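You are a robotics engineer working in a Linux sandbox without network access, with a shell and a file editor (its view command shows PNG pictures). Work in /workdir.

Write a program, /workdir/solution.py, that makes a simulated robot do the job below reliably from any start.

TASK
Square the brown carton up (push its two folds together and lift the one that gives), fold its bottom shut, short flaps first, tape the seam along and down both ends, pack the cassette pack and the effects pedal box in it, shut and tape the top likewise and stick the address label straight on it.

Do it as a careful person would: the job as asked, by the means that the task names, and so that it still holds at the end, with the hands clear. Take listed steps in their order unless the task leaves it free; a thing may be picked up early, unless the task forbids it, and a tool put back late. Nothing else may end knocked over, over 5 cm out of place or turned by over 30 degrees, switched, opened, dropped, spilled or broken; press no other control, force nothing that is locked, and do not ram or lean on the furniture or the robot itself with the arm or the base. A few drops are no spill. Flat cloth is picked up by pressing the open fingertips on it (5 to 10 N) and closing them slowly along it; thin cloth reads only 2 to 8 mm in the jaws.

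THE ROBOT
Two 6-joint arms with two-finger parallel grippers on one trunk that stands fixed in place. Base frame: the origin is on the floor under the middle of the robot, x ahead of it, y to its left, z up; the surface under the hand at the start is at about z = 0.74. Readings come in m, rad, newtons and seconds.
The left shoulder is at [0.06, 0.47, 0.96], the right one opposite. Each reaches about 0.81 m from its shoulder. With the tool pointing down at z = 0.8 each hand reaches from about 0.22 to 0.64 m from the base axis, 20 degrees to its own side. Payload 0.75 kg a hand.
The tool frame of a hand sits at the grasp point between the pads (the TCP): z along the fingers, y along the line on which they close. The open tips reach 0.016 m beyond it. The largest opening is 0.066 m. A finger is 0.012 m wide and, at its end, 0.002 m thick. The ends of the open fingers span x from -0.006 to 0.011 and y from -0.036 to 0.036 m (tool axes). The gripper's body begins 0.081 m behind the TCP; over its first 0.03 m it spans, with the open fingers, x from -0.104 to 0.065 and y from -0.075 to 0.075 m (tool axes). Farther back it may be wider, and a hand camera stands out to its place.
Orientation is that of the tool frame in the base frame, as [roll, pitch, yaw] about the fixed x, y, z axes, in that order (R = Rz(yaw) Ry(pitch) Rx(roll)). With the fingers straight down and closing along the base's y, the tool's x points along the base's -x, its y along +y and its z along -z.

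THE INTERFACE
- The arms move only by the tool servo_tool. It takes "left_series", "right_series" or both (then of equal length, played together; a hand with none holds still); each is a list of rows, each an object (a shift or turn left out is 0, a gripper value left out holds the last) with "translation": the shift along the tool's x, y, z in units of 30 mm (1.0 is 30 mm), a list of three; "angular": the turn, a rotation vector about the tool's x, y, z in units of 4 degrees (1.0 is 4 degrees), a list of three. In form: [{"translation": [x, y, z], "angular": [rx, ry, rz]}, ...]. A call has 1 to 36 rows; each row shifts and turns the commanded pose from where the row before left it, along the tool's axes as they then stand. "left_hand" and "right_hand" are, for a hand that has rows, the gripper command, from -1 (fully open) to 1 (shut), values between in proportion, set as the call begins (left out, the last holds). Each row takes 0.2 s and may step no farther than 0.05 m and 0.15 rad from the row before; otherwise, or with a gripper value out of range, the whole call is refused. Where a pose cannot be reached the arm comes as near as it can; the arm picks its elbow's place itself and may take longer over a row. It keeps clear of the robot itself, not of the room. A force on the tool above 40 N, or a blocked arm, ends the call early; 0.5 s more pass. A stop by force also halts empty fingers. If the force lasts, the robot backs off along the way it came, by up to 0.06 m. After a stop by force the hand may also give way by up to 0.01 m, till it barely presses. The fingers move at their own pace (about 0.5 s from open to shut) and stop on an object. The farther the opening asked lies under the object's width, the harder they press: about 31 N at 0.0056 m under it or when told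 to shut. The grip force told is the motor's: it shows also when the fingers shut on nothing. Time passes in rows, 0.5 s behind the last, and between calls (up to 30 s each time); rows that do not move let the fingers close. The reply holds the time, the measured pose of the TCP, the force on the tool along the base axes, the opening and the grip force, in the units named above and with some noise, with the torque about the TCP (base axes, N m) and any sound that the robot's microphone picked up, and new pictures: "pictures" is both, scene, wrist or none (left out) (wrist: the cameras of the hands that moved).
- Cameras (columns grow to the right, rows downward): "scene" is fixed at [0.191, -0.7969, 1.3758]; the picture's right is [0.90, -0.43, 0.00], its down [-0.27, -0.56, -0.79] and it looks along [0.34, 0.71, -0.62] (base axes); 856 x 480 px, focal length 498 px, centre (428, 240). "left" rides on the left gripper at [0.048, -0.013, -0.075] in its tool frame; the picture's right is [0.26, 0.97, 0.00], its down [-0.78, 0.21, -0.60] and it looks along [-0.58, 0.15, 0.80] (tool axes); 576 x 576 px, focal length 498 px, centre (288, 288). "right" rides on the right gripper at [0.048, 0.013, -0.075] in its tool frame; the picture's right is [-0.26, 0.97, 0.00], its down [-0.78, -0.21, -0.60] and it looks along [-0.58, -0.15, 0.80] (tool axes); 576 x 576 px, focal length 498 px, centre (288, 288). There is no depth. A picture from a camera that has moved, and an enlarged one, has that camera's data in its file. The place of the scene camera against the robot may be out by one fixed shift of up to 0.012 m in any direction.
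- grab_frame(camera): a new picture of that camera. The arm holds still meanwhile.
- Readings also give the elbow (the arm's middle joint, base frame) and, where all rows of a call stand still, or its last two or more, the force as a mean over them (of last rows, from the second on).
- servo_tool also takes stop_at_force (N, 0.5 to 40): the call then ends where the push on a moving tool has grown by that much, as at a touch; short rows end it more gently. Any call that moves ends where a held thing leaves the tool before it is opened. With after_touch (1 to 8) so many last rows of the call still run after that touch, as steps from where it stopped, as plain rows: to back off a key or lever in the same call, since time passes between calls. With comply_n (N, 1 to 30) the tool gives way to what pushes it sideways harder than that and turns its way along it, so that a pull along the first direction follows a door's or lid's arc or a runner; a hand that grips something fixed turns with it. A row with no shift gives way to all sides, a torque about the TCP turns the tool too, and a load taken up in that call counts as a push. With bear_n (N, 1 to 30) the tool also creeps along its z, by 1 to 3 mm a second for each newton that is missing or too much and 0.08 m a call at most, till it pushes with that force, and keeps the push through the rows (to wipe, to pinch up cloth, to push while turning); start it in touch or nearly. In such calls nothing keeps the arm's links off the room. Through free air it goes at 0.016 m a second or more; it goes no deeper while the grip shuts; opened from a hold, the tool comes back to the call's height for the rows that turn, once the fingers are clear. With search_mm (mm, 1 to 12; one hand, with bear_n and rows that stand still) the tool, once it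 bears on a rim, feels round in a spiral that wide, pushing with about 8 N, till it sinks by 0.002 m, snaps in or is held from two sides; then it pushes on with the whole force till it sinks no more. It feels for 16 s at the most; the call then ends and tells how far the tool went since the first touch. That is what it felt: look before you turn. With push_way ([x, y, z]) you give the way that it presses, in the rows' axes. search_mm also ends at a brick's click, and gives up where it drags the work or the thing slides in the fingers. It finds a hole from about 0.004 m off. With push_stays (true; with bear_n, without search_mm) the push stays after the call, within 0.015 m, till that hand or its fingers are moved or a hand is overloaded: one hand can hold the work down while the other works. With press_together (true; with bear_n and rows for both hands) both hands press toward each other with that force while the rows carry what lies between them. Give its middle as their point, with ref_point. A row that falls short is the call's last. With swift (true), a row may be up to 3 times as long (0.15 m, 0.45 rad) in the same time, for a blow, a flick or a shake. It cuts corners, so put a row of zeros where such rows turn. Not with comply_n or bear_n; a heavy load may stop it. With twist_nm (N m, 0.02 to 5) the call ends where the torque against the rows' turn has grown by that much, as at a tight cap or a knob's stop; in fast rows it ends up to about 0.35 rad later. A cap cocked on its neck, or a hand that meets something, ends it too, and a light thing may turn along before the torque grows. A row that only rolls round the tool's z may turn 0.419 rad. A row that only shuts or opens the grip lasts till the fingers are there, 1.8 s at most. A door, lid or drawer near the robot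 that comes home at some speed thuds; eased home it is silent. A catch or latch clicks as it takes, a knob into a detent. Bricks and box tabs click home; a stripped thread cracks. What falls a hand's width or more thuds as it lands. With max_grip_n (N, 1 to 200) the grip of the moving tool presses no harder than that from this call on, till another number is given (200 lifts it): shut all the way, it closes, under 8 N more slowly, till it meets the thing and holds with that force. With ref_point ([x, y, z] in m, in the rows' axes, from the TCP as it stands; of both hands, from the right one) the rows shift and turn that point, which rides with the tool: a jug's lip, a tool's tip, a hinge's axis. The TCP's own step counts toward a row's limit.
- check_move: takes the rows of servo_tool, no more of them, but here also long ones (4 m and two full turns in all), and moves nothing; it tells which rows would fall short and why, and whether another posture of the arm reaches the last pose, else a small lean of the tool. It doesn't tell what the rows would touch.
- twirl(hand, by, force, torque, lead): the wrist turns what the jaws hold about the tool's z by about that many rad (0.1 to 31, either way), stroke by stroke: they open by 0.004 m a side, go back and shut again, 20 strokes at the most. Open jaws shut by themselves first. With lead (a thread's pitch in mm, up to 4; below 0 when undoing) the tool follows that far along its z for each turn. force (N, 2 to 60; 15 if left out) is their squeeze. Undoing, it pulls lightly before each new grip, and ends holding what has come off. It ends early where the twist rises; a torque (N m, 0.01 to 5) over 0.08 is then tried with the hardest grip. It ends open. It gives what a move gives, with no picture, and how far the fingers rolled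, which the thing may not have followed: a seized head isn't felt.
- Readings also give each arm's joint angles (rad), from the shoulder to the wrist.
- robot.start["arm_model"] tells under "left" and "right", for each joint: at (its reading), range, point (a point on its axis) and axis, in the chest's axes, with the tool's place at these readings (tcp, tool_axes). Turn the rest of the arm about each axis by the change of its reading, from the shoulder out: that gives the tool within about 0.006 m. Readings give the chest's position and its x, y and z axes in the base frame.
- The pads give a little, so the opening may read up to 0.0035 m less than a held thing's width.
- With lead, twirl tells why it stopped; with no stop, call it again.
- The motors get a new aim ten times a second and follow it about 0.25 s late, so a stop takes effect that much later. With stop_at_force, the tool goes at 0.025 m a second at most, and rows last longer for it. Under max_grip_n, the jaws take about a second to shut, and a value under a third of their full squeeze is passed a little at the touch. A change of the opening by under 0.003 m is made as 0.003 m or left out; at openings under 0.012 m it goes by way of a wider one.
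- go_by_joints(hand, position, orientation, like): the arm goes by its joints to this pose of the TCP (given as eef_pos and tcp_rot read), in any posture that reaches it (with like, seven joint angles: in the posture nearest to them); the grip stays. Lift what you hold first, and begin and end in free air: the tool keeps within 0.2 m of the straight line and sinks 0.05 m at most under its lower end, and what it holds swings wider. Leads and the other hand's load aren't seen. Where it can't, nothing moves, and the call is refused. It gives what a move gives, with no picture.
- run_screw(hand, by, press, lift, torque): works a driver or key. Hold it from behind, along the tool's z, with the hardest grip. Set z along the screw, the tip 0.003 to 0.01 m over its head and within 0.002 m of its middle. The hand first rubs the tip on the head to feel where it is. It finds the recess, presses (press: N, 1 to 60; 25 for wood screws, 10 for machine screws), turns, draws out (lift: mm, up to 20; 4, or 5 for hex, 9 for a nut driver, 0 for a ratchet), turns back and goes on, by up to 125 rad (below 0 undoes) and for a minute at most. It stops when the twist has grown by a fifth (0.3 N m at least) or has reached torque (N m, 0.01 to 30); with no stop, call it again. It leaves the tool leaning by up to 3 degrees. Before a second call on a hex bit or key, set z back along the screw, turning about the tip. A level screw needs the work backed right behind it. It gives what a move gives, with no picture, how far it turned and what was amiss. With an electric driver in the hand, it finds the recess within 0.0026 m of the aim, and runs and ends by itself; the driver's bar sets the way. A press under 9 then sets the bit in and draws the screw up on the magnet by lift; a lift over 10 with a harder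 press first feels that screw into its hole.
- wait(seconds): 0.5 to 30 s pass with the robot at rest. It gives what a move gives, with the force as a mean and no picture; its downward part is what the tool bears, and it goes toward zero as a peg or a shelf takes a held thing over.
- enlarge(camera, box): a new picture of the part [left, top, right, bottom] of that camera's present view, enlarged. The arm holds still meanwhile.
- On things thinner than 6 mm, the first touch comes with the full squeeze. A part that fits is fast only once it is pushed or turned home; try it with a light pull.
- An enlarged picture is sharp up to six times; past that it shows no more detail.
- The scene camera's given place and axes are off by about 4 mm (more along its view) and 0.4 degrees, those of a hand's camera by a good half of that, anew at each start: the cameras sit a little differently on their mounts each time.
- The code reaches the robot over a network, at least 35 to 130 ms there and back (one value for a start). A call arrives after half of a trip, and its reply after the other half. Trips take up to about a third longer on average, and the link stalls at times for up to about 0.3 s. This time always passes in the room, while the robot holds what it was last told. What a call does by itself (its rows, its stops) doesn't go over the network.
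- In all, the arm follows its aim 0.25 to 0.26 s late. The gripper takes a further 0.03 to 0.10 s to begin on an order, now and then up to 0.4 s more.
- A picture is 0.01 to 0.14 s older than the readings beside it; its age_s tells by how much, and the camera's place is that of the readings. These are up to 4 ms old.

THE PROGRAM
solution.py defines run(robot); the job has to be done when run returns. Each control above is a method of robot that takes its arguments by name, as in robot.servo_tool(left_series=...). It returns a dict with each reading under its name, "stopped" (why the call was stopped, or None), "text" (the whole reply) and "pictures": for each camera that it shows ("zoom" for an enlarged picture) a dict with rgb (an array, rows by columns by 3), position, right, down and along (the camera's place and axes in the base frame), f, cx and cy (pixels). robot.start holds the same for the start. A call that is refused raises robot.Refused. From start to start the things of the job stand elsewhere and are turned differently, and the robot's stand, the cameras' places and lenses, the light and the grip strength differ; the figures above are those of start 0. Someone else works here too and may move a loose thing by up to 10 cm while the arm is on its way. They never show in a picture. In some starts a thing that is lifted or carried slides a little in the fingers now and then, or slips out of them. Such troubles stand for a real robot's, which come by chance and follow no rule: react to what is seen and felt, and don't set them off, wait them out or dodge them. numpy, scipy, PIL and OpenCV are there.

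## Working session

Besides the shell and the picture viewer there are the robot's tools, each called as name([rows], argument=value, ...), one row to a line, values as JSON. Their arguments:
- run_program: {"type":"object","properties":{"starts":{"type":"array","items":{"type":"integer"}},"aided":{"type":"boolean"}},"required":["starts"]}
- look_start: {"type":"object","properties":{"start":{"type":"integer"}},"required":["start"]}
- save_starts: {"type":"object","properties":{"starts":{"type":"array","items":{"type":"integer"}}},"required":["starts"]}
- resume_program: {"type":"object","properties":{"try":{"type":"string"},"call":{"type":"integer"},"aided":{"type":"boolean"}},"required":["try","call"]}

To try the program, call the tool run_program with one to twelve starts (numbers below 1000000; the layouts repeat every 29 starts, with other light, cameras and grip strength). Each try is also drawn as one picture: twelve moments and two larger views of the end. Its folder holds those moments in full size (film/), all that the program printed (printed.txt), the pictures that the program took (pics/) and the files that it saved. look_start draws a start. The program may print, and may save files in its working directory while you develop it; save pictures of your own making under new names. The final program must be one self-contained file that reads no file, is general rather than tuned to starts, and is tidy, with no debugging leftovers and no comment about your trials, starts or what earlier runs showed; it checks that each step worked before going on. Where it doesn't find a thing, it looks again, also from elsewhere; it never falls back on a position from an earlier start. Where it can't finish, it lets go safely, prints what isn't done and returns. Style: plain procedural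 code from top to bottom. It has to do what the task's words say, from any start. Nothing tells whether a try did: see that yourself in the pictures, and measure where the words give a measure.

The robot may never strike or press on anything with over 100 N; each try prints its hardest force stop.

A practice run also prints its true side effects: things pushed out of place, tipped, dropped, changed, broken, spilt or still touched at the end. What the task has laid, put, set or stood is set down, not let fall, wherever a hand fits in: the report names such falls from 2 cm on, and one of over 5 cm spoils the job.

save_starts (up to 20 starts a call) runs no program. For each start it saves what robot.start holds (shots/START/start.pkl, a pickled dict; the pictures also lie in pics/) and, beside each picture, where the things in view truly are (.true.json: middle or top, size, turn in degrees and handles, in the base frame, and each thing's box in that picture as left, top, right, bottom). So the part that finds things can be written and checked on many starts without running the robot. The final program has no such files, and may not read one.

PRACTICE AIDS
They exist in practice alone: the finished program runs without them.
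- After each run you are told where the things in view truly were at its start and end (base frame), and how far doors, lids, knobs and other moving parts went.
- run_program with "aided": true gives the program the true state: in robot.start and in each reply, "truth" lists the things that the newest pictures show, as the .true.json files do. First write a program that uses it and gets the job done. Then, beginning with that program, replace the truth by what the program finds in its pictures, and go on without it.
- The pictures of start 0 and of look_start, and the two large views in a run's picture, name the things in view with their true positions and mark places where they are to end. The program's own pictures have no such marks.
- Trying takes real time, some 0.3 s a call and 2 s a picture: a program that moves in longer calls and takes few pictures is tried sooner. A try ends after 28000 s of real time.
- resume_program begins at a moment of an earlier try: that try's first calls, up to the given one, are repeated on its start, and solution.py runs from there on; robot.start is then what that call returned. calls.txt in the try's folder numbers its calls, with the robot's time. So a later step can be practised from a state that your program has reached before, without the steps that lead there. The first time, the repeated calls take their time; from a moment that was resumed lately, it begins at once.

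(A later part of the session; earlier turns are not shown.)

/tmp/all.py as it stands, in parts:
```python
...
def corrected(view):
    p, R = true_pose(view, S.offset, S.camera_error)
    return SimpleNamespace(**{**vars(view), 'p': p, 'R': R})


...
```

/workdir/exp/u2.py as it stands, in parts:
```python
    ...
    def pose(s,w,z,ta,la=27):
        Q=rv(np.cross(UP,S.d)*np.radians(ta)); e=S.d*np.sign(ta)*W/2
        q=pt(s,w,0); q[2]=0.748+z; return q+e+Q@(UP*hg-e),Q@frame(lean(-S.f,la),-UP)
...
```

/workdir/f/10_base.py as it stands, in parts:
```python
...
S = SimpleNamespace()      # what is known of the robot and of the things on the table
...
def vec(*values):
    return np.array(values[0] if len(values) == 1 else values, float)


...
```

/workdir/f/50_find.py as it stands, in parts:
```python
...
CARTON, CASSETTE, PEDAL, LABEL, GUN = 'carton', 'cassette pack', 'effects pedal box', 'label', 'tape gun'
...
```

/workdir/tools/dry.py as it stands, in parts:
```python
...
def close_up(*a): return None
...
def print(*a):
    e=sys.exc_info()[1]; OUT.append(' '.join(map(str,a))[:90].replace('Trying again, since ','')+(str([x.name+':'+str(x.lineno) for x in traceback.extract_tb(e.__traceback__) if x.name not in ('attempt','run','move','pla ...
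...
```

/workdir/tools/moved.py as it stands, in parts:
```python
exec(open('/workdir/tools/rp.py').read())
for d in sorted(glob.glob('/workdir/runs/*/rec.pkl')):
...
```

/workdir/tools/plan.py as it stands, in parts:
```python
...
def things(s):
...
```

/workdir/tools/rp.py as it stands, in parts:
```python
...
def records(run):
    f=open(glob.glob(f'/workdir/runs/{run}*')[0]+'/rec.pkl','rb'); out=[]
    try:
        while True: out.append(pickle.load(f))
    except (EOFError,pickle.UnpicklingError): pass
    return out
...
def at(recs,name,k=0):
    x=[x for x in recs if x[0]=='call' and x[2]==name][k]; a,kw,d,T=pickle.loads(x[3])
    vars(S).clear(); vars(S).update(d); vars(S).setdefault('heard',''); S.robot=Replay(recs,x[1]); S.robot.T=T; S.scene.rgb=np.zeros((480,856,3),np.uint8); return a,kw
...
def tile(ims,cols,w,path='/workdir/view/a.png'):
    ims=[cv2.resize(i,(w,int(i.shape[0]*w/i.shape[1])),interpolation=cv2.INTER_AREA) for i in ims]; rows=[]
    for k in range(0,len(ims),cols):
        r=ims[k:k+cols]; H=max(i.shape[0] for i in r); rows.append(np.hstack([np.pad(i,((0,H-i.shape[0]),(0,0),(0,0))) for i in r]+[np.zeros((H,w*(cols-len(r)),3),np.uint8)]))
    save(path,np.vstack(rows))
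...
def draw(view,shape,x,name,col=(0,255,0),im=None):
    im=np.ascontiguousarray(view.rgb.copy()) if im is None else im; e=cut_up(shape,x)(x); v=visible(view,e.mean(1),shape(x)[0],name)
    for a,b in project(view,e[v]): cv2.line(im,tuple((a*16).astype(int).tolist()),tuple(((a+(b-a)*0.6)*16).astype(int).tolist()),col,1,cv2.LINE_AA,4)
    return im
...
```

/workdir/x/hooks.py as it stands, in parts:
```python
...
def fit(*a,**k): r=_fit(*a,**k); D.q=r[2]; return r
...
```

View /workdir/view/a.png

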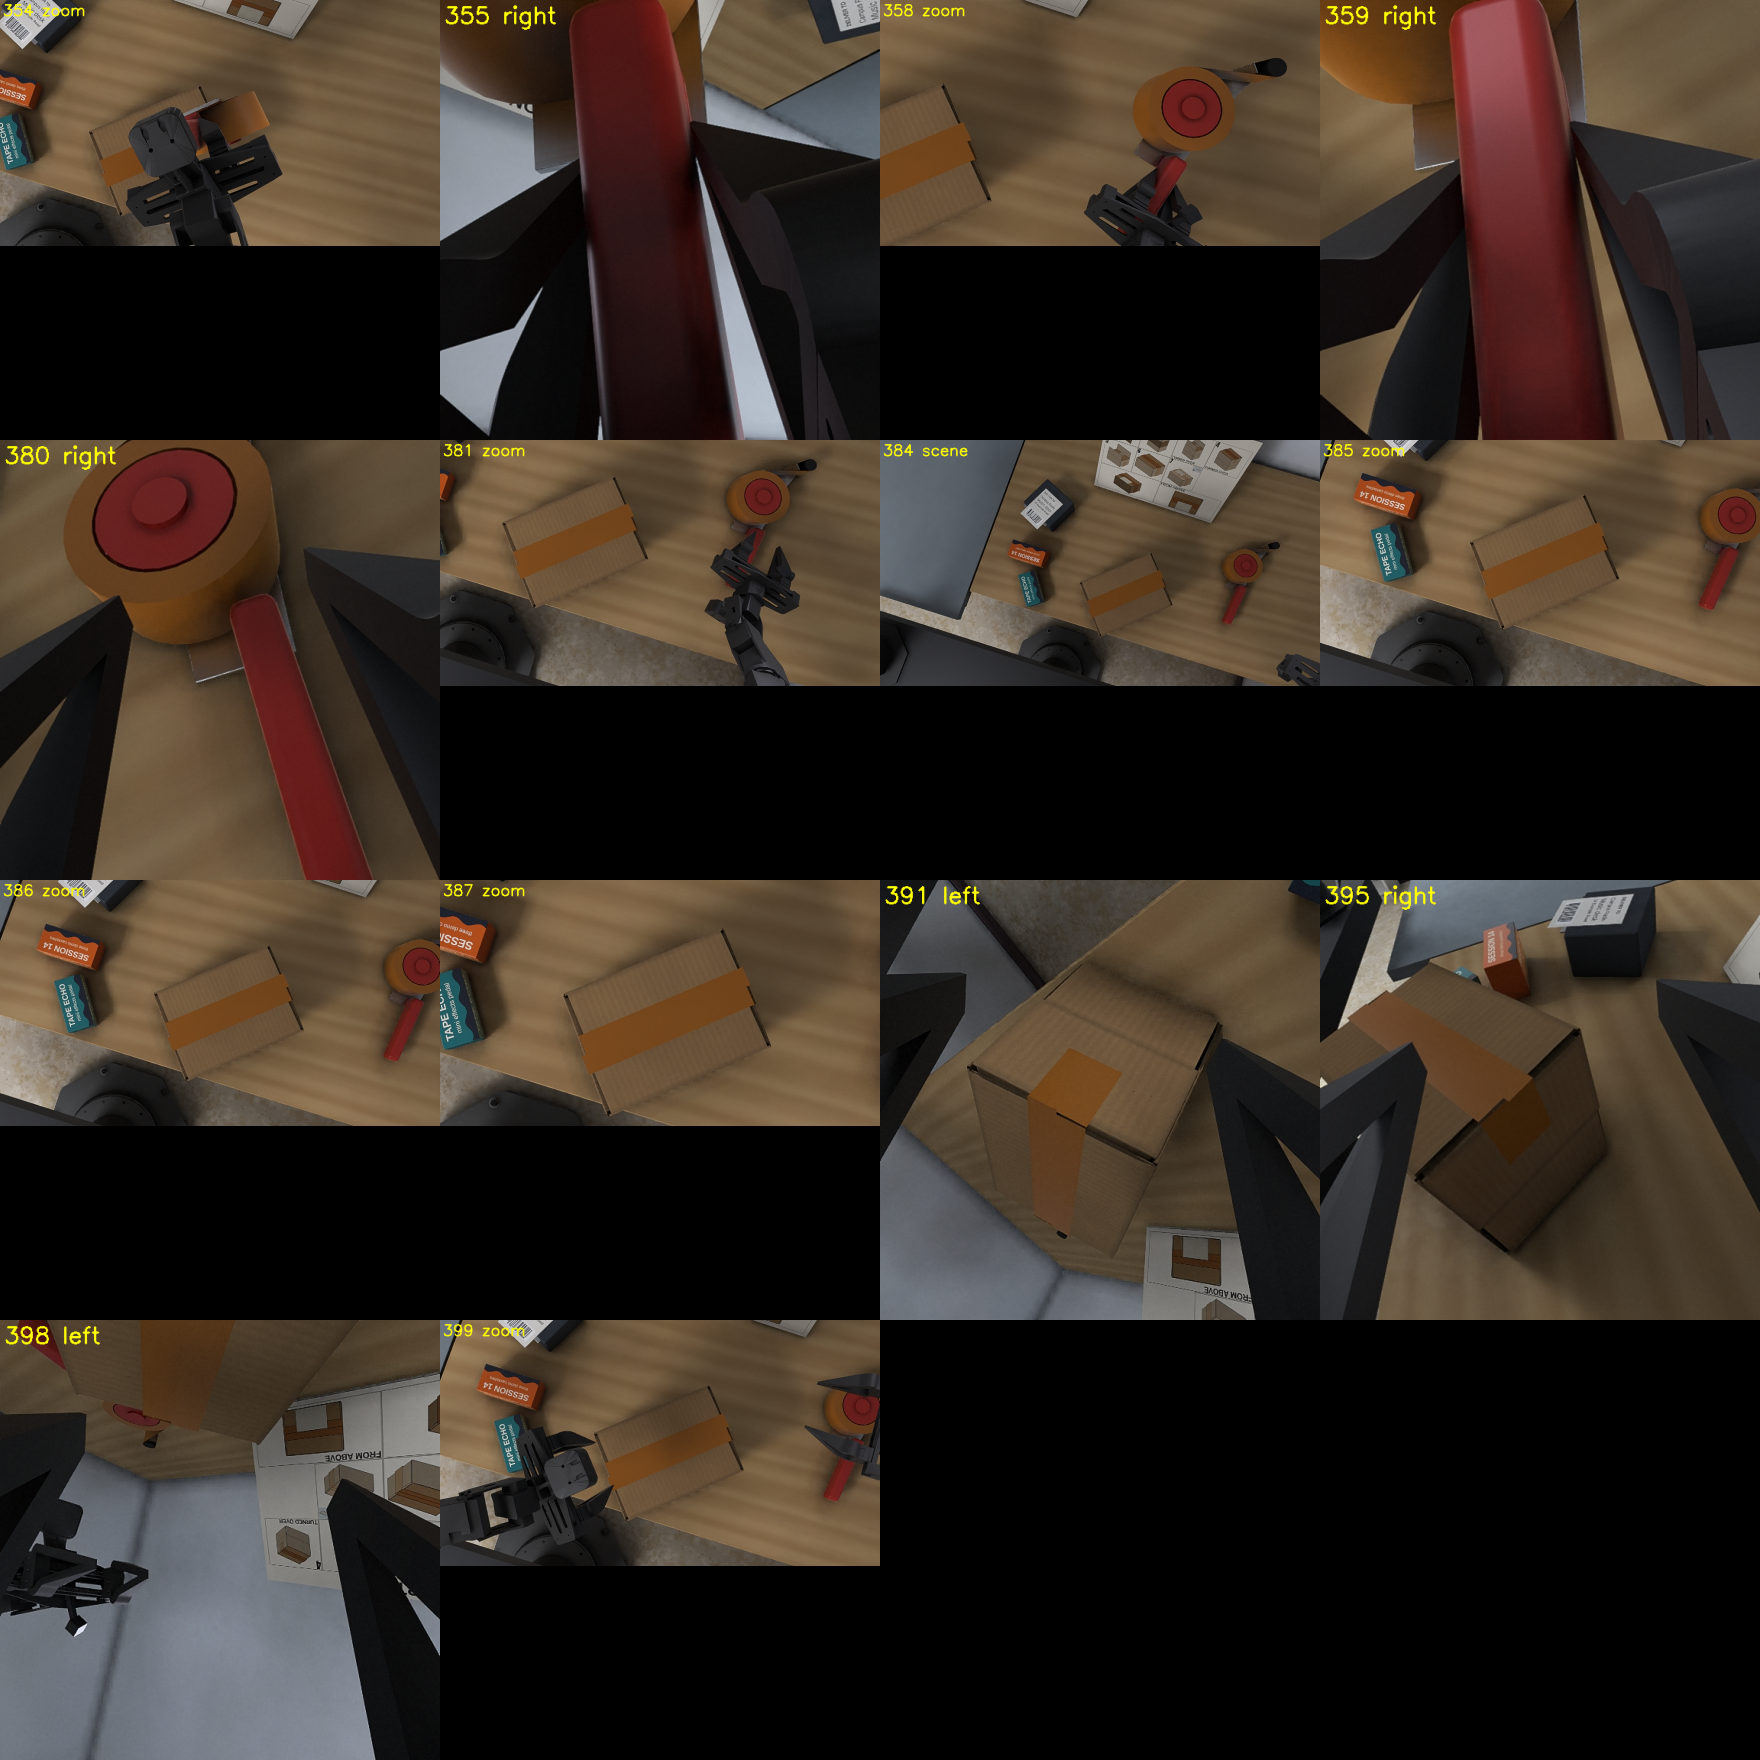

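```bash
cd /workdir; cat f/50_find.py
```

```text
# ---------------------------------------------------------------- the things on the table
# A thing that stands on the table has the pose (x, y, yaw).

CARTON, CASSETTE, PEDAL, LABEL, GUN = 'carton', 'cassette pack', 'effects pedal box', 'label', 'tape gun'
GOODS = {PEDAL: vec(0.105, 0.052, 0.048), CASSETTE: vec(0.112, 0.054, 0.070)}
COLOUR = {PEDAL: 'teal', CASSETTE: 'orange'}
LABEL_LENGTH, LABEL_WIDTH, FEEDER_TOP = 0.114, 0.076, 0.815
LONG, SHORT, FLAP = 0.21, 0.15, 0.075                  # the carton's walls and flaps
ROLL, ROLLER, ROLLER_RADIUS = vec(0.0365, 0.01, 0), vec(0.1415, -0.051, 0), 0.0115
HANDLE = vec(-0.153, -0.03, -0.014), vec(-0.023, -0.004, 0.014)
GUN_HEIGHT = 0.769
GOOD_FIT = 0.12


def axes_of(pose, z=TABLE):
    return at_height(pose, z), about_axis(2, np.radians(pose[2]))


def boxes_of(name, pose):
    """The boxes that the arms keep clear of. The label points to its free end."""
    if name in GOODS:
        corners = [(GOODS[name] * vec(-0.5, -0.5, 0), GOODS[name] * vec(0.5, 0.5, 1))]
    elif name == LABEL:
        corners = [((-0.087, -0.061, 0), (0.035, 0.061, 0.073))]
    elif name == GUN:
        return gun_boxes(*axes_of(pose, GUN_HEIGHT))
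    else:
        corners = [((-LONG / 2, -0.126, 0), (LONG / 2 + SHORT, 0.126, 0.009))]
    return [block(*axes_of(pose), low, high) for low, high in corners]


def gun_boxes(p, R):
    return [block(p, R, *corners) for corners in (HANDLE, ((-0.02, -0.05, -0.028), (0.085, 0.06, 0.028)),
                                                  ((0.085, -0.063, -0.028), (0.153, -0.005, 0.028)))]


def circle(middle, radius, count):
    return middle + radius * vec([heading(a) for a in np.arange(count) * 360 / count])


def gun_model():
    handle = faces_of(block(np.zeros(3), np.eye(3), HANDLE[0] + 0.002, HANDLE[1] - 0.002))
    faces, lines = [handle], [outline(handle), outline(circle(ROLL + UP * 0.025, 0.038, 16))]
    for middle, radius, half, count in ((ROLL, 0.053, 0.024, 24), (ROLLER, ROLLER_RADIUS, 0.026, 8)):
        rim = circle(middle - UP * half, radius, count)
        lines += [outline(rim), outline(rim + 2 * half * UP)]
        caps = rim[(np.arange(count // 2)[:, None] + [0, 1, count // 2, count // 2 + 1]) % count]
        faces += [[face(a, b - a, 2 * half * UP) for a, b in outline(rim)], caps, caps + 2 * half * UP]
    return np.vstack(faces), np.vstack(lines)


def flat_model():
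    """The upper layer of the flat carton: fold A is at -x, and fold C, which gives, at +x."""
    a, slot, c = -LONG / 2, SHORT - LONG / 2, LONG / 2 + SHORT
    lines = [[(a - 0.001, -0.047, 0.008), (a - 0.001, 0.047, 0.008)], [(c + 0.001, -0.05, 0.011), (c + 0.001, 0.05, 0.011)]]
    for side, (start, end, hinge, low, high) in product((1, -1), ((a + 0.003, slot - 0.003, 0.047, 0.008, 0.012),
                                                                  (slot + 0.002, c - 0.002, 0.0505, 0.015, 0.011))):
        flap = face(vec(start, side * hinge, low), vec(end - start, 0, high - low), vec(0, side * FLAP, 0))
        lines += list(outline(flap)[1:])
    return face(vec(a, -0.125, 0), vec(c - a, 0, 0), vec(0, 0.25, 0))[None] + UP * TABLE, vec(lines) + UP * TABLE


def model_of(name):
    """The faces and lines of a thing that stands at (0, 0, 0)."""
    if name == GUN:
        return [part + UP * GUN_HEIGHT for part in gun_model()]
    if name == CARTON:
        return flat_model()
    if name == LABEL:
        faces = face(vec(-LABEL_LENGTH / 2, -LABEL_WIDTH / 2, FEEDER_TOP), vec(LABEL_LENGTH, 0, 0),
                     vec(0, LABEL_WIDTH, 0))[None]
    else:
        faces = faces_of(boxes_of(name, np.zeros(3))[0])
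    return faces, outline(faces)


def shape_of(name):
    faces, lines = model_of(name)
    return lambda pose: (placed(faces, pose), placed(lines, pose))


def colour_maps(view):
    red, yellow, bright = np.moveaxis(tints(view.rgb) - S.table_tint[view.camera], -1, 0)
    pixel = view.f / max(norm(view.p - vec(0.5, -0.1, TABLE)), 0.35)
    dips = cv2.morphologyEx(bright.astype('f4'), cv2.MORPH_BLACKHAT, np.ones((2 * int(0.006 * pixel) + 1,) * 2))
    brown = cv2.GaussianBlur(ramp(np.abs(red), 0.25, 0.12) * ramp(np.abs(yellow), 0.3, 0.15), (0, 0), 0.008 * pixel)
    maps = {'orange': ramp(red, 0.2, 0.32) * ramp(red, 0.8, 0.62) * ramp(yellow, -0.25, -0.12),
            'red': ramp(red, 0.4, 0.6) * ramp(yellow, -0.02, -0.15),
            'teal': ramp(red, -0.42, -0.56),
            'white': ramp(bright, 0.15, 0.4) * ramp(yellow, -0.1, -0.2),
            'dark': ramp(bright, -0.15, -0.4) * ramp(yellow, -0.15, -0.28) * ramp(red, 0.1, -0.05),
            'brown': brown,
            'table': ramp(yellow, -0.17, -0.08),
            'slot': 3 * cv2.GaussianBlur(ramp(dips, 0.1, 0.45) * ramp(brown, 0.4, 0.6), (0, 0), 0.004 * pixel)}
    return {colour: values.astype('f4') for colour, values in maps.items()}


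def colour_marks(name):
    """Groups of points on and around a thing: (colour, points, weight of the group)."""
    if name in GOODS:
        colour, (a, b, c) = COLOUR[name], GOODS[name]
        body = grid(np.linspace(-0.46, 0.46, 6) * a, np.linspace(-0.44, 0.44, 4) * b, TABLE + vec(0.1, 0.5, 0.95) * c)
        return [(colour, body, 1.3), (colour, circle(UP * (TABLE + c / 2), 0.09, 12), -0.7)]
    if name == LABEL:
        around = np.vstack([grid(np.linspace(-0.07, 0.01, 5), (-0.048, 0.048), [FEEDER_TOP]),
                            grid([-0.068], np.linspace(-0.04, 0.04, 6), [FEEDER_TOP])])
        sheet = grid(np.linspace(-0.052, 0.052, 7), np.linspace(-0.034, 0.034, 5), [FEEDER_TOP])
        return [('white', sheet, 0.7), ('dark', around, 0.5), ('white', around, -0.5), ('dark', sheet, -0.3)]
    if name == GUN:
        handle = grid(np.linspace(-0.148, -0.028, 10), (-0.024, -0.01), [GUN_HEIGHT + 0.01])
        top = ROLL + UP * (GUN_HEIGHT + 0.025)
        return [('red', handle, 0.8), ('red', np.vstack([circle(top, 0.015, 4), circle(top, 0.032, 10)]), 0.35),
                ('red', circle(top, 0.047, 10), -0.3)]
    across, slot = np.r_[np.linspace(0.056, 0.12, 6), -np.linspace(0.056, 0.12, 6)], SHORT - LONG / 2
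    beside = np.vstack([grid((slot - 0.02, slot + 0.02), across[::2], [TABLE + 0.012]),
                        grid([slot], (-0.15, -0.025, 0, 0.025, 0.15), [TABLE + 0.012])])
    sheet = grid(np.linspace(-0.09, 0.24, 5), (-0.11, 0, 0.11), [TABLE + 0.012])
    return [('slot', grid([slot], across, [TABLE + 0.012]), 0.8), ('slot', beside, -1), ('brown', sheet, 0.3)]


def colours(view):
    if not hasattr(view, 'colours'):
        view.colours = colour_maps(view)
    return view.colours


def resembles(view, name, pose):
    """Whether what the picture shows of a thing at this pose has its colours. None if it shows too little."""
    marks = []
    for colour, points, weight in colour_marks(name):
        seen = visible(view, placed(points, pose), np.zeros((0, 4, 3)), name)
        if seen.mean() >= 0.3:
            marks.append((colours(view)[colour], points[seen], weight))
    total = sum(weight for _, _, weight in marks if weight > 0)
    return bool(match(view, marks, pose) / total > (0.25 if name in GOODS else 0.4)) if total >= 0.5 else None


def spot(view, name, low=(0.2, -0.8, -180), high=(0.8, 0.42, 180)):
    """Searches a picture for a thing by its colours and then by its edges. None if it is not there."""
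    def allowed(poses):
        points = poses * vec(1, 1, 0) + UP * (TABLE + 0.03)
        gaps = [box_distance(points, box) for other in (GUN, 'leaflet') if other != name
                for box in S.things.get(other, [])]
        return (np.min(gaps, 0) > 0.02) & (poses[:, 0] > S.near_edge) & (poses[:, 1] < S.left_edge)

    marks = [(colours(view)[colour], points, weight) for colour, points, weight in colour_marks(name)]
    guesses = [scan(view, marks, low, high, allowed)[0]]
    if name in GOODS:
        guesses += [guesses[0] + vec(0, 0, by) for by in (-25, 25)]
    if name == CARTON:
        guesses.append(vec(*placed(vec([[2 * SHORT - LONG, 0, 0]]), guesses[0])[0, :2], wrap(guesses[0][2] + 180)))
    pose, _, quality = best_fit([view], shape_of(name), guesses, (0.008, 0.008, 6), name)
    return pose if quality > GOOD_FIT and resembles(view, name, pose) else None


def table_edges(view):
    """The x of the table's near edge and the y of its left edge."""
    def edge(places, points_at):
        shares = []
        for place in places:
            points = np.vstack([points_at(place + step) for step in (-0.02, -0.01, 0.01, 0.02)])
            pixels = project(view, points)
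            seen = (inside(view, pixels) & ~behind_arms(view, points)).reshape(4, -1).all(0)
            table = sample(colours(view)['table'], pixels).reshape(4, -1)[:, seen]
            shares.append(vec(-1, -1, 1, 1) @ table.sum(1) / (seen.sum() + 3) / 2)
        return places[np.argmax(np.abs(shares))] if np.abs(shares).max() > 0.25 else None

    near = edge(np.arange(0.14, 0.4, 0.004), lambda x: grid([x], np.arange(-0.6, 0.2, 0.02), [TABLE]))
    left = edge(np.arange(0.2, 0.5, 0.004), lambda y: grid(np.arange(0.36, 0.9, 0.015), [y], [TABLE]))
    return near or 0.3, left or 0.3


def note(name, pose):
    pose = vec(pose)
    if name in GOODS and name in S.pose:
        pose[2] = S.pose[name][2] + wrap(pose[2] - S.pose[name][2], 180)
    S.pose[name], S.things[name] = pose, boxes_of(name, pose)


def is_free(h):
    return not len(S.carried[h]) and not S.force[h].any()


def view_from(h, target, way, far=0.3):
    """Takes the hand's camera to a place that lies this way from the target. None if it cannot get there."""
    options = [q for _ in range(300)
               for q in postures(h, *looking(h, target + unit(unit(way) + S.rng.normal(0, 0.2, 3)) * far, target,
                                             S.rng.uniform(0, 360))) if slack(h, q) > 0.15]
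    for q in sorted(options, key=lambda q: norm(q - S.q[h]))[:80]:
        if clearance(h, q, width=WIDE)[0] > S.gap + 0.01 and route(h, q) is not None:
            travel(h, q)
            grip(h, WIDE)
            return picture(h)
    return None


def table_views(first):
    """Pictures of the table, one after the other: from the scene camera, then from the free hands."""
    yield first
    free = [h for h in HANDS if is_free(h)]
    for h in free:
        park(h)
    yield picture(SCENE)
    for h, x, y in ((RIGHT, 0.48, -0.55), (LEFT, 0.5, 0.15), (RIGHT, 0.48, -0.2), (LEFT, 0.38, 0.05),
                    (LEFT, 0.6, 0.25), (RIGHT, 0.4, -0.68), (RIGHT, 0.6, -0.45)):
        view = view_from(h, vec(x, y, TABLE), UP, 0.42) if h in free else None
        if view:
            yield view
            park(h)


def locate(name, first=None):
    """Searches the whole table for a thing."""
    for view in table_views(first or picture(SCENE)):
        pose = spot(view, name)
        if pose is not None:
            return note(name, pose)
    raise Trouble(f'the {name} was not found')


def look_again(name, *hands):
    """Brings a thing's pose up to date from close by, and searches for the thing if it has gone."""
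    def refit(guess, spread):
        pose, score, quality = fit(views, shape_of(name), guess, spread, name)
        verdicts = [resembles(view, name, pose) for view in views]
        agreed = any(verdicts) or all(verdict is None for verdict in verdicts)
        return score * agreed, quality * agreed, pose

    before, span = S.pose[name], vec(0.13, 0.13, 180)
    views = [picture(h) for h in hands] + [close_up(S.things[name][0][0], 0.25 if name in (CARTON, GUN) else 0.16)]
    found = [refit(before, (0.006, 0.006, 4))]
    if found[0][1] < 2 * GOOD_FIT:
        spotted = [spot(view, name, before - span, before + span) for view in views]
        found += [refit(pose, (0.003, 0.003, 2)) for pose in spotted if pose is not None]
    _, quality, pose = max(found, key=lambda option: option[0])
    if quality > (GOOD_FIT if name == CARTON else 1.5 * GOOD_FIT):
        return note(name, pose)
    for h in hands:
        back_off(h)
    locate(name)


def back_off(h, by=0.06, along=0.5):
    """Draws the hand back along its fingers and up, if it has room for that."""
    p, R = aim(h)
    for share in (along, 0.5, 0.2, 0):
        way = unit(UP * (1 - share) - R[:, 2] * share)
        plan = follow(h, S.goal[h], line((p, R), (p + way * by, R), 0.012, 6))
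        if way[2] > -0.05 and plan is not None and clearance(h, plan[-1], [*S.things, 'arm', 'table'])[0] > 0.004:
            move(h, (p + way * by, R), step=0.012)
            return True
    return False


def survey():
    view = picture(SCENE)
    S.near_edge, S.left_edge = table_edges(view)
    for name in (GUN, CARTON, LABEL, *GOODS):
        locate(name, view)
    del S.things['unseen']
    S.gap = 0.02


# ---------------------------------------------------------------- the opened carton
# Lying on its side, it has the pose (x, y, yaw, opening angle). Standing, it has the pose
# (x, y, yaw, shear, and the angles of its four upper flaps), and its rim is at S.rim.
# It then has the axes d (from end B to end A) and f (from the near wall to the far one).

NEAR, END_A, FAR, END_B = 4, 5, 6, 7
HALF_LONG, HALF_SHORT, END = 0.1067, 0.0767, 0.1085     # to the hinges, and to the outside of an end
BOARD = 0.0035
BOTTOM_UP, UPRIGHT, FLOOR = 0.913, 0.8395, 0.748


def tube(corners, axis, angles, lower_flaps):
    faces = []
    for (a, b), hinge, angle in zip(outline(vec(corners)), (0.0505, 0.047) * 2, angles):
        along = unit(b - a)
        inward = np.cross(axis, along)
        inward = inward * np.sign(inward @ (np.mean(corners, 0) - a))
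        a2, width = a + along * 0.004, b - a - along * 0.008
        faces += [face(a - axis * 0.0505, b - a, axis * (0.0505 + hinge)),
                  face(a2 + axis * hinge - (inward * cos(angle) - axis * sin(angle)) * 0.001 * sin(angle), width,
                       FLAP * (axis * cos(angle) + inward * sin(angle)))]
        if lower_flaps:
            faces.append(face(a2 - axis * hinge, width, -axis * FLAP))
    faces = vec(faces)
    per_wall = faces.reshape(4, -1, 4, 3)
    lines = [outline(per_wall[:, 0])[k::4] for k in ((1,) if lower_flaps else (0, 1))]
    return faces, np.vstack(lines + [outline(per_wall[:, 1:])[k::4] for k in (1, 2, 3)] + [outline(per_wall[:, 1])[::4]])


def lying(pose):
    o, R = axes_of(pose, TABLE + 0.001)
    u, wall = R[:, 0] * (LONG / 2 + 0.002), (R[:, 0] * cos(pose[3]) + UP * sin(pose[3])) * (SHORT + 0.005)
    return tube([o - u, o + u, o + u + wall, o - u + wall], -R[:, 1], [0] * 4, True)


def standing(pose):
    c, d = at_height(pose, S.rim - 0.047), heading(pose[2]) * (HALF_LONG + 0.001)
    f = heading(pose[2] - 90 + pose[3]) * (HALF_SHORT + 0.001)
    return tube([c - d - f, c + d - f, c + d + f, c - d + f], UP, pose[4:], S.rim == BOTTOM_UP)


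def note_carton(pose):
    S.pose[CARTON] = pose = vec(pose)
    o, R = axes_of(pose)
    points = ((lying if len(pose) == 4 else standing)(pose)[0].reshape(-1, 3) - o) @ R
    S.things[CARTON] = [block(o, R, points.min(0) - 0.001, points.max(0) + 0.003)]
    if len(pose) > 4:
        S.c, S.d, S.f = at_height(pose, S.rim), R[:, 0], -R[:, 1]


def on_carton(s, w, z):
    """A place along d, along f and above the rim."""
    return S.c + S.d * s + S.f * w + UP * z


def is_taped():
    return len(S.pose[CARTON]) > 4 and S.rim in S.taped


def look_at_carton(*hands, expect=None):
    """Brings the opened carton's pose up to date. expect gives the angles that should have changed."""
    guess = S.pose[CARTON].copy()
    shape, spread = (lying, vec(0.006, 0.006, 3, 4)) if len(guess) == 4 else (standing, vec(0.006, 0.006, 3, 1, *[3] * 4))
    if is_taped():
        spread[4:] = 0.001
    for k, angle in (expect or {}).items():
        guess[k] = angle
    views = [picture(h) for h in hands] + [close_up(S.things[CARTON][0][0], 0.23)]
    near = [guess] + [guess + np.pad(by, (0, len(guess) - 3)) for by in grid((-0.015, 0.015), (-0.015, 0.015), [0])]
    pose, _, quality = best_fit(views, shape, near, spread, CARTON)
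    if quality < GOOD_FIT:
        around = grid(*[np.linspace(-0.1, 0.1, 9)] * 2, (-12, 0, 12))
        pose, _, quality = best_fit(views, shape, guess + np.pad(around, ((0, 0), (0, len(guess) - 3))), spread, CARTON)
    for h in HANDS:
        view = view_from(h, S.things[CARTON][0][0], UP, 0.4) if quality < GOOD_FIT and is_free(h) else None
        if view:
            views.append(view)
            pose, _, quality = best_fit([view], shape, guess + np.pad(around, ((0, 0), (0, len(guess) - 3))), spread, CARTON)
    if quality < GOOD_FIT:
        raise Trouble('the carton was not found')
    for k in expect or {}:
        tries = [np.r_[pose[:k], angle, pose[k + 1:]] for angle in np.arange(2, 125, 12)]
        freed = np.where(np.arange(len(pose)) == k, 4, spread / 4)
        expected, other = fit(views, shape, pose, freed, CARTON), best_fit(views, shape, tries, freed, CARTON)
        pose = other[0] if other[1] > expected[1] + 3.5 else expected[0]
    note_carton(fit(views, shape, pose, spread / 2, CARTON)[0] if expect else pose)
    return S.pose[CARTON]


def carton_views(point, way):
    """Pictures of a place on the carton that faces this way: from the scene camera, then from the free hands."""
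    if unit(corrected(S.scene).p - point) @ way > 0.3:
        yield close_up(point, 0.15)
    for h in sorted(HANDS, key=lambda h: norm(point + way - SHOULDER[h])):
        view = view_from(h, point, way + 0.7 * UP, 0.28) if is_free(h) else None
        if view:
            yield view


def sight_of(points, way):
    """The picture that shows the most of these points on the carton, and which of them it shows."""
    best = None, np.zeros(len(points), bool)
    for view in carton_views(points.mean(0), way):
        seen = visible(view, points + way * 0.006, standing(S.pose[CARTON])[0], CARTON)
        if seen.mean() > 0.7:
            return view, seen
        if seen.sum() > best[1].sum():
            best = view, seen
    if best[1].mean() < 0.4:
        raise Trouble('no camera can see that part of the carton')
    return best


def patch(s, w, z):
    return vec([on_carton(*point) for point in product(s, w, z)])


def is_packed(name):
    """Whether the colour of one of the goods shows inside the carton."""
    top = FLOOR + GOODS[name][2] - S.rim
    points = patch(np.linspace(-0.09, 0.09, 19), np.linspace(-0.06, 0.06, 13), [top])
    view, seen = sight_of(points, UP)
    return sample(colours(view)[COLOUR[name]], project(view, points[seen])).sum() > 12


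def tape_share(points, way):
    """How much of a line of points on the carton is yellower than the card on both sides of it."""
    rows = vec([points + S.f * w for w in (-0.045, 0, 0.045)])
    view, seen = sight_of(rows.reshape(-1, 3), way)
    seen, yellow = seen.reshape(3, -1), sample(tints(view.rgb)[..., 1], project(view, rows))
    return (yellow[1][seen[1]] > np.median(yellow[::2][seen[::2]]) + 0.15).mean()


def tape_shares():
    """How much tape there is along the seam and down each end."""
    along, down = np.linspace(-0.095, 0.095, 12), np.linspace(-0.03, -0.008, 5)
    shares = [tape_share(patch(along, (-0.008, 0.008), [TOP]), UP)]
    return shares + [tape_share(patch([END * side], (-0.008, 0.008), down), S.d * side) for side in (1, -1)]
```

```bash
cd /workdir; cat f/30_see.py; cat tools/rp.py; head -14 runs/126_start48/log.txt | cut -c1-220
```

```text
# ---------------------------------------------------------------- seeing

SCENE = 'scene'


def mount(h):
    """Where a hand's camera sits, in tool axes."""
    s = SIDE[h]
    return vec(0.048, 0.013 * s, -0.075), frame(vec(-0.579, -0.153 * s, 0.801), vec(-0.255 * s, 0.967, 0))


def view_of(picture, camera):
    """A picture with its camera's pose as the robot reports it."""
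    R = frame(vec(picture['along']), vec(picture['right']))
    return SimpleNamespace(rgb=picture['rgb'], camera=camera, p=vec(picture['position']), R=R, f=picture['f'],
                           middle=vec(picture['cx'], picture['cy']) - 0.5,
                           q={h: S.q[h] - S.offset[h] for h in HANDS}, width=dict(S.width))


def true_pose(view, offset, errors):
    """The camera's real pose, given the joint offsets and the errors of the cameras' mounts."""
    error = errors[view.camera]
    p, R = view.p + view.R @ error[:3], view.R @ rot(error[3:])
    if view.camera == SCENE:
        return p, R
    q = view.q[view.camera]
    (a, b), (Ra, Rb) = tool_pose(view.camera, vec(q, q + offset[view.camera]))
    return b + Rb @ Ra.T @ (p - a), Rb @ Ra.T @ R


def corrected(view):
    p, R = true_pose(view, S.offset, S.camera_error)
    return SimpleNamespace(**{**vars(view), 'p': p, 'R': R})


def raw_view(camera):
    return view_of(S.robot.grab_frame(camera=camera)['pictures'][camera], camera)


def picture(camera):
    return corrected(raw_view(camera))


def raw_close_up(point, radius):
    """An enlarged scene picture that shows a ball of this radius."""
    scene = corrected(S.scene)
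    size = vec(scene.rgb.shape[1::-1])
    half = np.minimum(size / size[1] * radius * scene.f / ((point - scene.p) @ scene.R[:, 2]), size / 2)
    middle = np.clip(project(scene, point), half, size - half)
    box = [int(round(x)) for x in np.r_[middle - half, middle + half]]
    return view_of(S.robot.enlarge(camera=SCENE, box=box)['pictures']['zoom'], SCENE)


def close_up(point, radius):
    return corrected(raw_close_up(point, radius))


def project(view, points):
    d = (points - view.p) @ view.R
    return view.middle + view.f * d[..., :2] / np.maximum(d[..., 2:], 0.01)


def inside(view, pixels, margin=2):
    return ((pixels > margin) & (pixels < vec(view.rgb.shape[1::-1]) - margin - 1)).all(-1)


def sample(image, pixels):
    """The image's values at an array of pixel positions."""
    flat = pixels.reshape(-1, 2).astype(np.float32)
    padded = np.resize(flat, (len(flat) // 1000 + 1, 1000, 2))
    values = cv2.remap(image, padded, None, cv2.INTER_LINEAR, borderMode=cv2.BORDER_REPLICATE)
    return values.reshape(-1, *image.shape[2:])[:len(flat)].reshape(pixels.shape[:-1] + image.shape[2:])


def behind_balls(eye, points, centres, radii):
    """Which points are hidden from the eye by the balls."""
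    rays, centres = unit(points - eye), centres - eye
    along = rays @ centres.T
    return (((centres ** 2).sum(-1) - along ** 2 < radii ** 2) & (along > 0)
            & (along < norm(points - eye)[:, None])).any(1)


def behind_arms(view, points):
    hidden = np.zeros(len(points), bool)
    for h in HANDS:
        centres, radii = arm_balls(h, (view.q[h] + S.offset[h])[None], view.width[h], carried=False)
        apart = norm(centres[0] - view.p) > radii + 0.012
        hidden |= behind_balls(view.p, points, centres[0][apart], radii[apart] * 1.1 + 0.002)
    return hidden


def looking(h, eye, target, roll):
    """The tool pose that puts the hand's camera at the eye, turned toward the target."""
    along = unit(target - eye)
    p, R = mount(h)
    R = frame(along, turn(along, roll) @ np.cross(along, vec(0.6, 0.1, 0.8))) @ R.T
    return eye - R @ p, R


def tints(rgb):
    """Redness, yellowness and brightness, all as logarithms."""
    r, g, b = np.moveaxis(np.log(cv2.GaussianBlur(rgb.astype(np.float32), (0, 0), 0.8) + 5), -1, 0)
    return np.dstack([r - g, g - b, g])


def table_tint(views):
    points = grid(np.arange(0.35, 0.65, 0.01), np.arange(-0.65, 0.25, 0.01), [TABLE])
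    pixels = [project(view, points) for view in views]
    values = np.vstack([sample(tints(view.rgb), at)[inside(view, at)] for view, at in zip(views, pixels)])
    return np.median(values[values[:, 1] > np.percentile(values[:, 1], 85) - 0.15], 0)


def ramp(x, zero, one):
    return np.clip((x - zero) / (one - zero), 0, 1)


def placed(points, poses):
    """The points of a thing that stands at (x, y, yaw), for one pose or an array of them."""
    poses = vec(poses)
    R = about_axis(2, np.radians(poses[..., 2]))
    return points @ np.swapaxes(R, -1, -2) + (poses * vec(1, 1, 0))[..., None, :]


def grid(*axes):
    return vec(list(product(*axes)))


def match(view, marks, poses):
    """For each pose (x, y, yaw), how well a thing's marks (map, points, weight) agree with a picture."""
    pixels = [project(view, placed(points, poses)) for _, points, _ in marks]
    return sum(weight * (sample(values, at) * inside(view, at)).mean(-1)
               for (values, _, weight), at in zip(marks, pixels))


def scan(view, marks, low, high, allowed=lambda poses: True):
    """The pose in a range that matches best, and its score."""
    count = int(np.clip(np.prod((vec(high) - low) / vec(0.016, 0.016, 12)), 3000, 90000))
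    poses, spread = S.rng.uniform(low, high, (count, 3)), vec(0.012, 0.012, 8)
    for _ in range(6):
        scores = np.concatenate([match(view, marks, poses[k:k + 5000]) for k in range(0, len(poses), 5000)])
        scores = scores * allowed(poses)
        best = poses[np.argsort(-scores)[:100]]
        poses = np.vstack([best, np.clip(np.repeat(best, 25, 0) + S.rng.normal(0, spread, (2500, 3)), low, high)])
        spread = spread * 0.6
    return best[0], scores.max()


# ---------------------------------------------------------------- fitting shapes to edges
# A shape is a function from a list of numbers to (faces, lines): the parallelograms that
# can hide something, and the lines along which the picture should show an edge.

def face(corner, a, b):
    return vec(corner, corner + a, corner + a + b, corner + b)


def faces_of(box):
    middle, R, half = box
    e = 2 * (R * half).T
    low = middle - e.sum(0) / 2
    return vec([face(low + k * e[i], e[i - 1], e[i - 2]) for i in range(3) for k in (0, 1)])


def outline(loops):
    return np.stack([loops, np.roll(loops, -1, -2)], -2).reshape(-1, 2, 3)


def behind_faces(eye, points, faces):
    a, b = faces[:, 1] - faces[:, 0], faces[:, 3] - faces[:, 0]
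    local = np.linalg.inv(np.stack([a, b, unit(np.cross(a, b))], -1))
    start = np.einsum('fij,fj->fi', local, eye - faces[:, 0])
    end = np.einsum('fij,nfj->nfi', local, points[:, None] - faces[:, 0])
    crosses = (start[:, 2] * end[..., 2] < 0) & (np.abs(end[..., 2]) > 0.001)
    share = start[:, 2] / np.where(crosses, start[:, 2] - end[..., 2], 1)
    hit = start[:, :2] + share[..., None] * (end - start)[..., :2]
    return (crosses & (np.abs(hit - 0.5) < 0.495).all(-1)).any(1)


def visible(view, points, faces, name):
    others = [faces_of(box) for other, boxes in S.things.items() if other not in (name, 'unseen') for box in boxes]
    return (inside(view, project(view, points), 4) & ((points - view.p) @ view.R[:, 2] > 0.03)
            & ~behind_arms(view, points) & ~behind_faces(view.p, points, np.vstack([faces, *others])))


def cut_up(shape, x):
    """A function that gives the ends of the shape's lines, cut into short pieces."""
    lines = shape(x)[1]
    single = np.unique(np.round(lines.mean(1) * 2000 + 0.123), axis=0, return_index=True)[1]
    counts = np.maximum(np.round(norm(lines[single, 1] - lines[single, 0]) / 0.014), 1).astype(int)
    index = np.repeat(single, counts)
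    shares = np.vstack([(np.arange(n)[:, None] + vec(0, 1)) / n for n in counts])[..., None]
    return lambda y: (lambda ends: ends[:, :1] + shares * (ends[:, 1:] - ends[:, :1]))(shape(y)[1][index])


def edge_profiles(view, ends, reach):
    """How much of an edge the picture shows at each pixel across each piece, from 0 to 1."""
    if not hasattr(view, 'levels'):
        view.levels = np.log(cv2.GaussianBlur(view.rgb.astype('f4'), (0, 0), 0.7) + 10)
    a, b = np.moveaxis(project(view, ends), 1, 0)
    normals = unit((b - a)[:, ::-1] * vec(1, -1) + 1e-9)
    along = a[:, None] + np.linspace(0.05, 0.95, 8)[:, None] * (b - a)[:, None]
    across = np.arange(-reach - 1, reach + 2)[:, None] * normals[:, None]
    levels = sample(view.levels, along[:, None] + across[:, :, None]).mean(2)
    steps = levels[:, 2:] - levels[:, :-2]
    steps = norm(steps) + 2 * norm(steps - steps.mean(-1, keepdims=True))
    apart = (a + b)[:, None] / 2 - (a + b) / 2
    beside = (np.abs((apart * normals).sum(-1)) < 3.5) & (np.abs(normals @ normals.T) > 0.95)
    shared = (beside * np.maximum(1 - norm(apart) / (norm(b - a) + 1), 0)).sum(0)
    return steps / (steps + 0.12), normals, np.minimum(norm(b - a) / 8, 1) / shared


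def fit(views, shape, guess, spread, name, rounds=(1, 0.5, 0.2, 0.08)):
    """The numbers near the guess with which the shape's lines lie best on the pictures' edges.

    Also gives the score of the fit, in all and for each visible piece of line.
    """
    guess, spread = vec(guess), vec(spread)
    x, pieces = guess, cut_up(shape, guess)
    for scale in rounds:
        ends = pieces(x)
        moved = vec([pieces(x + step).mean(1) for step in np.diag(spread * 0.01)])
        tables, slopes, length = [], [], 0
        for view in views:
            seen = visible(view, ends.mean(1), shape(x)[0], name)
            if seen.any():
                profiles, normals, weights = edge_profiles(view, ends[seen], 60)
                shifts = project(view, moved[:, seen]) - project(view, ends[seen].mean(1))
                slopes.append((shifts * normals).sum(-1) * 100)
                profiles = profiles - cv2.blur(profiles, (25, 1))
                slop = max(0.0008, 0.004 * scale) * view.f / norm(ends.mean((0, 1)) - view.p)
                tables.append(weights[:, None] * cv2.GaussianBlur(
                    cv2.dilate(profiles, np.ones((1, 1 + 2 * int(slop)))), (0, 0), max(0.7, slop / 2), sigmaY=0.01))
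                length += weights.sum()
        if length < 8:
            return guess, 0, 0
        table, slope = np.vstack(tables), np.hstack(slopes)
        table[:, [0, -1]] = 0
        steps = S.rng.normal(0, scale, (1500, len(x))) * S.rng.uniform(0, 1.3, (1500, 1))
        for k in range(6):
            columns = np.clip(np.round(steps @ slope) + 60, 0, 120).astype(int)
            scores = table[np.arange(len(table)), columns].sum(1)
            order = np.argsort(0.25 * (((x - guess) / spread + steps) ** 2).sum(1) - scores)[:20]
            best, score = steps[order], scores[order[0]]
            change = S.rng.normal(0, scale * 0.5 * 0.65 ** k, (500, len(x))) * (S.rng.random((500, len(x))) < 0.6)
            steps = np.vstack([best, np.repeat(best, 25, 0) + change])
        x = x + best[0] * spread
    return x, score - 0.06 * length, score / length


def best_fit(views, shape, guesses, spread, name):
    rough = [fit(views, shape, guess, spread, name, (1, 0.3)) for guess in guesses] if len(guesses) > 1 else []
    starts = [x for x, _, _ in sorted(rough, key=lambda found: -found[1])[:3]] or guesses
    return max((fit(views, shape, x, spread, name) for x in starts), key=lambda found: found[1])


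# offline replay helpers
import glob,pickle,json,os,sys,time
exec(''.join(open(f).read() for f in sorted(glob.glob('/workdir/f/*.py'))))
np.set_printoptions(precision=3,suppress=True,linewidth=220)
def records(run):
    f=open(glob.glob(f'/workdir/runs/{run}*')[0]+'/rec.pkl','rb'); out=[]
    try:
        while True: out.append(pickle.load(f))
    except (EOFError,pickle.UnpicklingError): pass
    return out
def decode(r): return {**r,'pictures':{a:{**b,'rgb':cv2.imdecode(b['rgb'],1)} for a,b in r['pictures'].items()}}
class Done(Exception): pass
class Replay:
    class Refused(Exception): pass
    def __init__(s,recs,n): s.r={x[1]:x for x in recs if x[0]=='reply'}; s.n=n; s.T={}
    def __getattr__(s,name):
        def g(**k):
            s.n+=1; s.k=k
            if s.n not in s.r or s.r[s.n][2]!=name: raise Done(f'{s.n} {name}')
            r=decode(s.r[s.n][3]); s.T.update({t['name']:t for t in r.get('truth',[])}); return r
        return g
def at(recs,name,k=0):
    x=[x for x in recs if x[0]=='call' and x[2]==name][k]; a,kw,d,T=pickle.loads(x[3])
    vars(S).clear(); vars(S).update(d); vars(S).setdefault('heard',''); S.robot=Replay(recs,x[1]); S.robot.T=T; S.scene.rgb=np.zeros((480,856,3),np.uint8); return a,kw
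def save(p,rgb): cv2.imwrite(p,np.ascontiguousarray(rgb[:,:,::-1]))
def tile(ims,cols,w,path='/workdir/view/a.png'):
    ims=[cv2.resize(i,(w,int(i.shape[0]*w/i.shape[1])),interpolation=cv2.INTER_AREA) for i in ims]; rows=[]
    for k in range(0,len(ims),cols):
        r=ims[k:k+cols]; H=max(i.shape[0] for i in r); rows.append(np.hstack([np.pad(i,((0,H-i.shape[0]),(0,0),(0,0))) for i in r]+[np.zeros((H,w*(cols-len(r)),3),np.uint8)]))
    save(path,np.vstack(rows))
TN={'carton':'brown carton','cassette pack':'cassette pack','effects pedal box':'effects pedal box','label':'address label','tape gun':'red tape gun'}
def tpose(T,name):
    t=T.get(TN[name])
    return None if t is None else vec(*t['centre'][:2],t['yaw']-(90 if name==LABEL else 0))
def perr(x,t,name):
    if x is None or t is None: return None
    return vec((x[0]-t[0])*1000,(x[1]-t[1])*1000,wrap(x[2]-t[2],180 if name in GOODS else 360)).round(1)
def draw(view,shape,x,name,col=(0,255,0),im=None):
    im=np.ascontiguousarray(view.rgb.copy()) if im is None else im; e=cut_up(shape,x)(x); v=visible(view,e.mean(1),shape(x)[0],name)
    for a,b in project(view,e[v]): cv2.line(im,tuple((a*16).astype(int).tolist()),tuple(((a+(b-a)*0.6)*16).astype(int).tolist()),col,1,cv2.LINE_AA,4)
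    return im
def start_state(n):
    st=pickle.load(open(f'/workdir/shots/{n}/start.pkl','rb')); vars(S).clear(); S.rng=np.random.default_rng(0)
    for name in 'q width goal sent force way trim bend carried load contact rest pose held gripped way_out'.split(): setattr(S,name,{})
    S.offset={h:np.zeros(6) for h in HANDS}; S.camera_error={c:np.zeros(6) for c in (SCENE,LEFT,RIGHT)}; S.things={'wall':[block(np.zeros(3),np.eye(3),(0.95,-2,0),(2,2,2))]}; S.gap=0.015; S.heard=''; S.taped=set()
    take_readings(st); S.scene=view_of(st['pictures'][SCENE],SCENE)
    for h in HANDS: take_up(h); aim_here(h)
    T={}; S.table_tint={SCENE:table_tint([S.scene])}; note_leaflet(find_leaflet(S.scene)); S.near_edge,S.left_edge=table_edges(S.scene)
    for c in ('left','right','scene'): T.update({t['name']:t for t in json.load(open(f'/workdir/shots/{n}/pics/000_{c}.true.json'))['things']})
    return st,T
[0] > calibrate
[114]   off [ 0.4  0.2 -0.2  0.   0.1  0.5] [-0.8  0.4 -0.6  3.2 -0.6  0.5]
[116] > survey
[117]  > locate tape gun
[117]  > locate carton
[117]  > locate label
[117]  > locate effects pedal box
[117]  > locate cassette pack
[117] > choose_site
[117]       site [  0.45  -0.15 130.  ] edges 0.312 0.308 car [3.  5.2 0.3] cas [1.6 4.  2.6] eff [0.7 2.5 0.1] lab [1.5 3.7 1.2] tap [5.1 4.  1. ]
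[117] > open_carton
[117]  > square_up
[117]   > lay_out
[122]       see carton [   0.549   -0.143 -140.972] err [3.5 4.6 0. ] q0.29
```

```bash
cd /workdir; cat > /tmp/a.py <<'E'
exec(open('/workdir/tools/rp.py').read())
recs=records('126_start48')
calls=[(x[1],x[2]) for x in recs if x[0]=='call']
ks=[n for n,nm in calls if nm=='look_at_carton']; print(ks)
k=ks.index(384)
a,kw=at(recs,'look_at_carton',k)
print(a,kw,S.pose[CARTON],S.camera_error, corrected(S.scene).p, S.scene.p)
before=S.pose[CARTON].copy()
v=close_up(S.things[CARTON][0][0],0.23)
spread=vec(0.006,0.006,3,1,*[0.001]*4)
ims=[]
for g in (before,vec(0.467,-0.163,131,-3,90,90,90,90)):
    x,s,q=fit([v],standing,g,spread,CARTON); print(x,s,q)
    ims.append(draw(v,standing,x,CARTON))
ims.append(draw(v,standing,before,CARTON))
ims.append(v.rgb)
tile(ims,2,856)
E
python3 /tmp/a.py
```

```text
[177, 183, 198, 202, 230, 234, 244, 249, 274, 278, 291, 297, 303, 384, 385, 397, 406, 410, 417, 490, 507, 508, 520, 529, 533, 539, 560, 564, 571, 575, 582]
() {'expect': None} [  0.45   -0.176 130.111  -3.344  90.     90.     90.     90.   ] {'left': array([ 0.002,  0.002,  0.002,  0.004, -0.002, -0.002]), 'right': array([ 0.001, -0.001, -0.002, -0.005, -0.002, -0.002]), 'scene': array([-0.004, -0.001, -0.001, -0.003,  0.003, -0.007])} [ 0.394 -0.115  1.742] [ 0.395 -0.119  1.741]
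[  0.45   -0.176 129.863  -2.97   90.     90.     90.     90.   ] 9.40109024568553 0.17113685458898475
[  0.467  -0.163 130.706  -2.506  90.     90.     90.     90.   ] 9.922393550503564 0.17495978297310721
```

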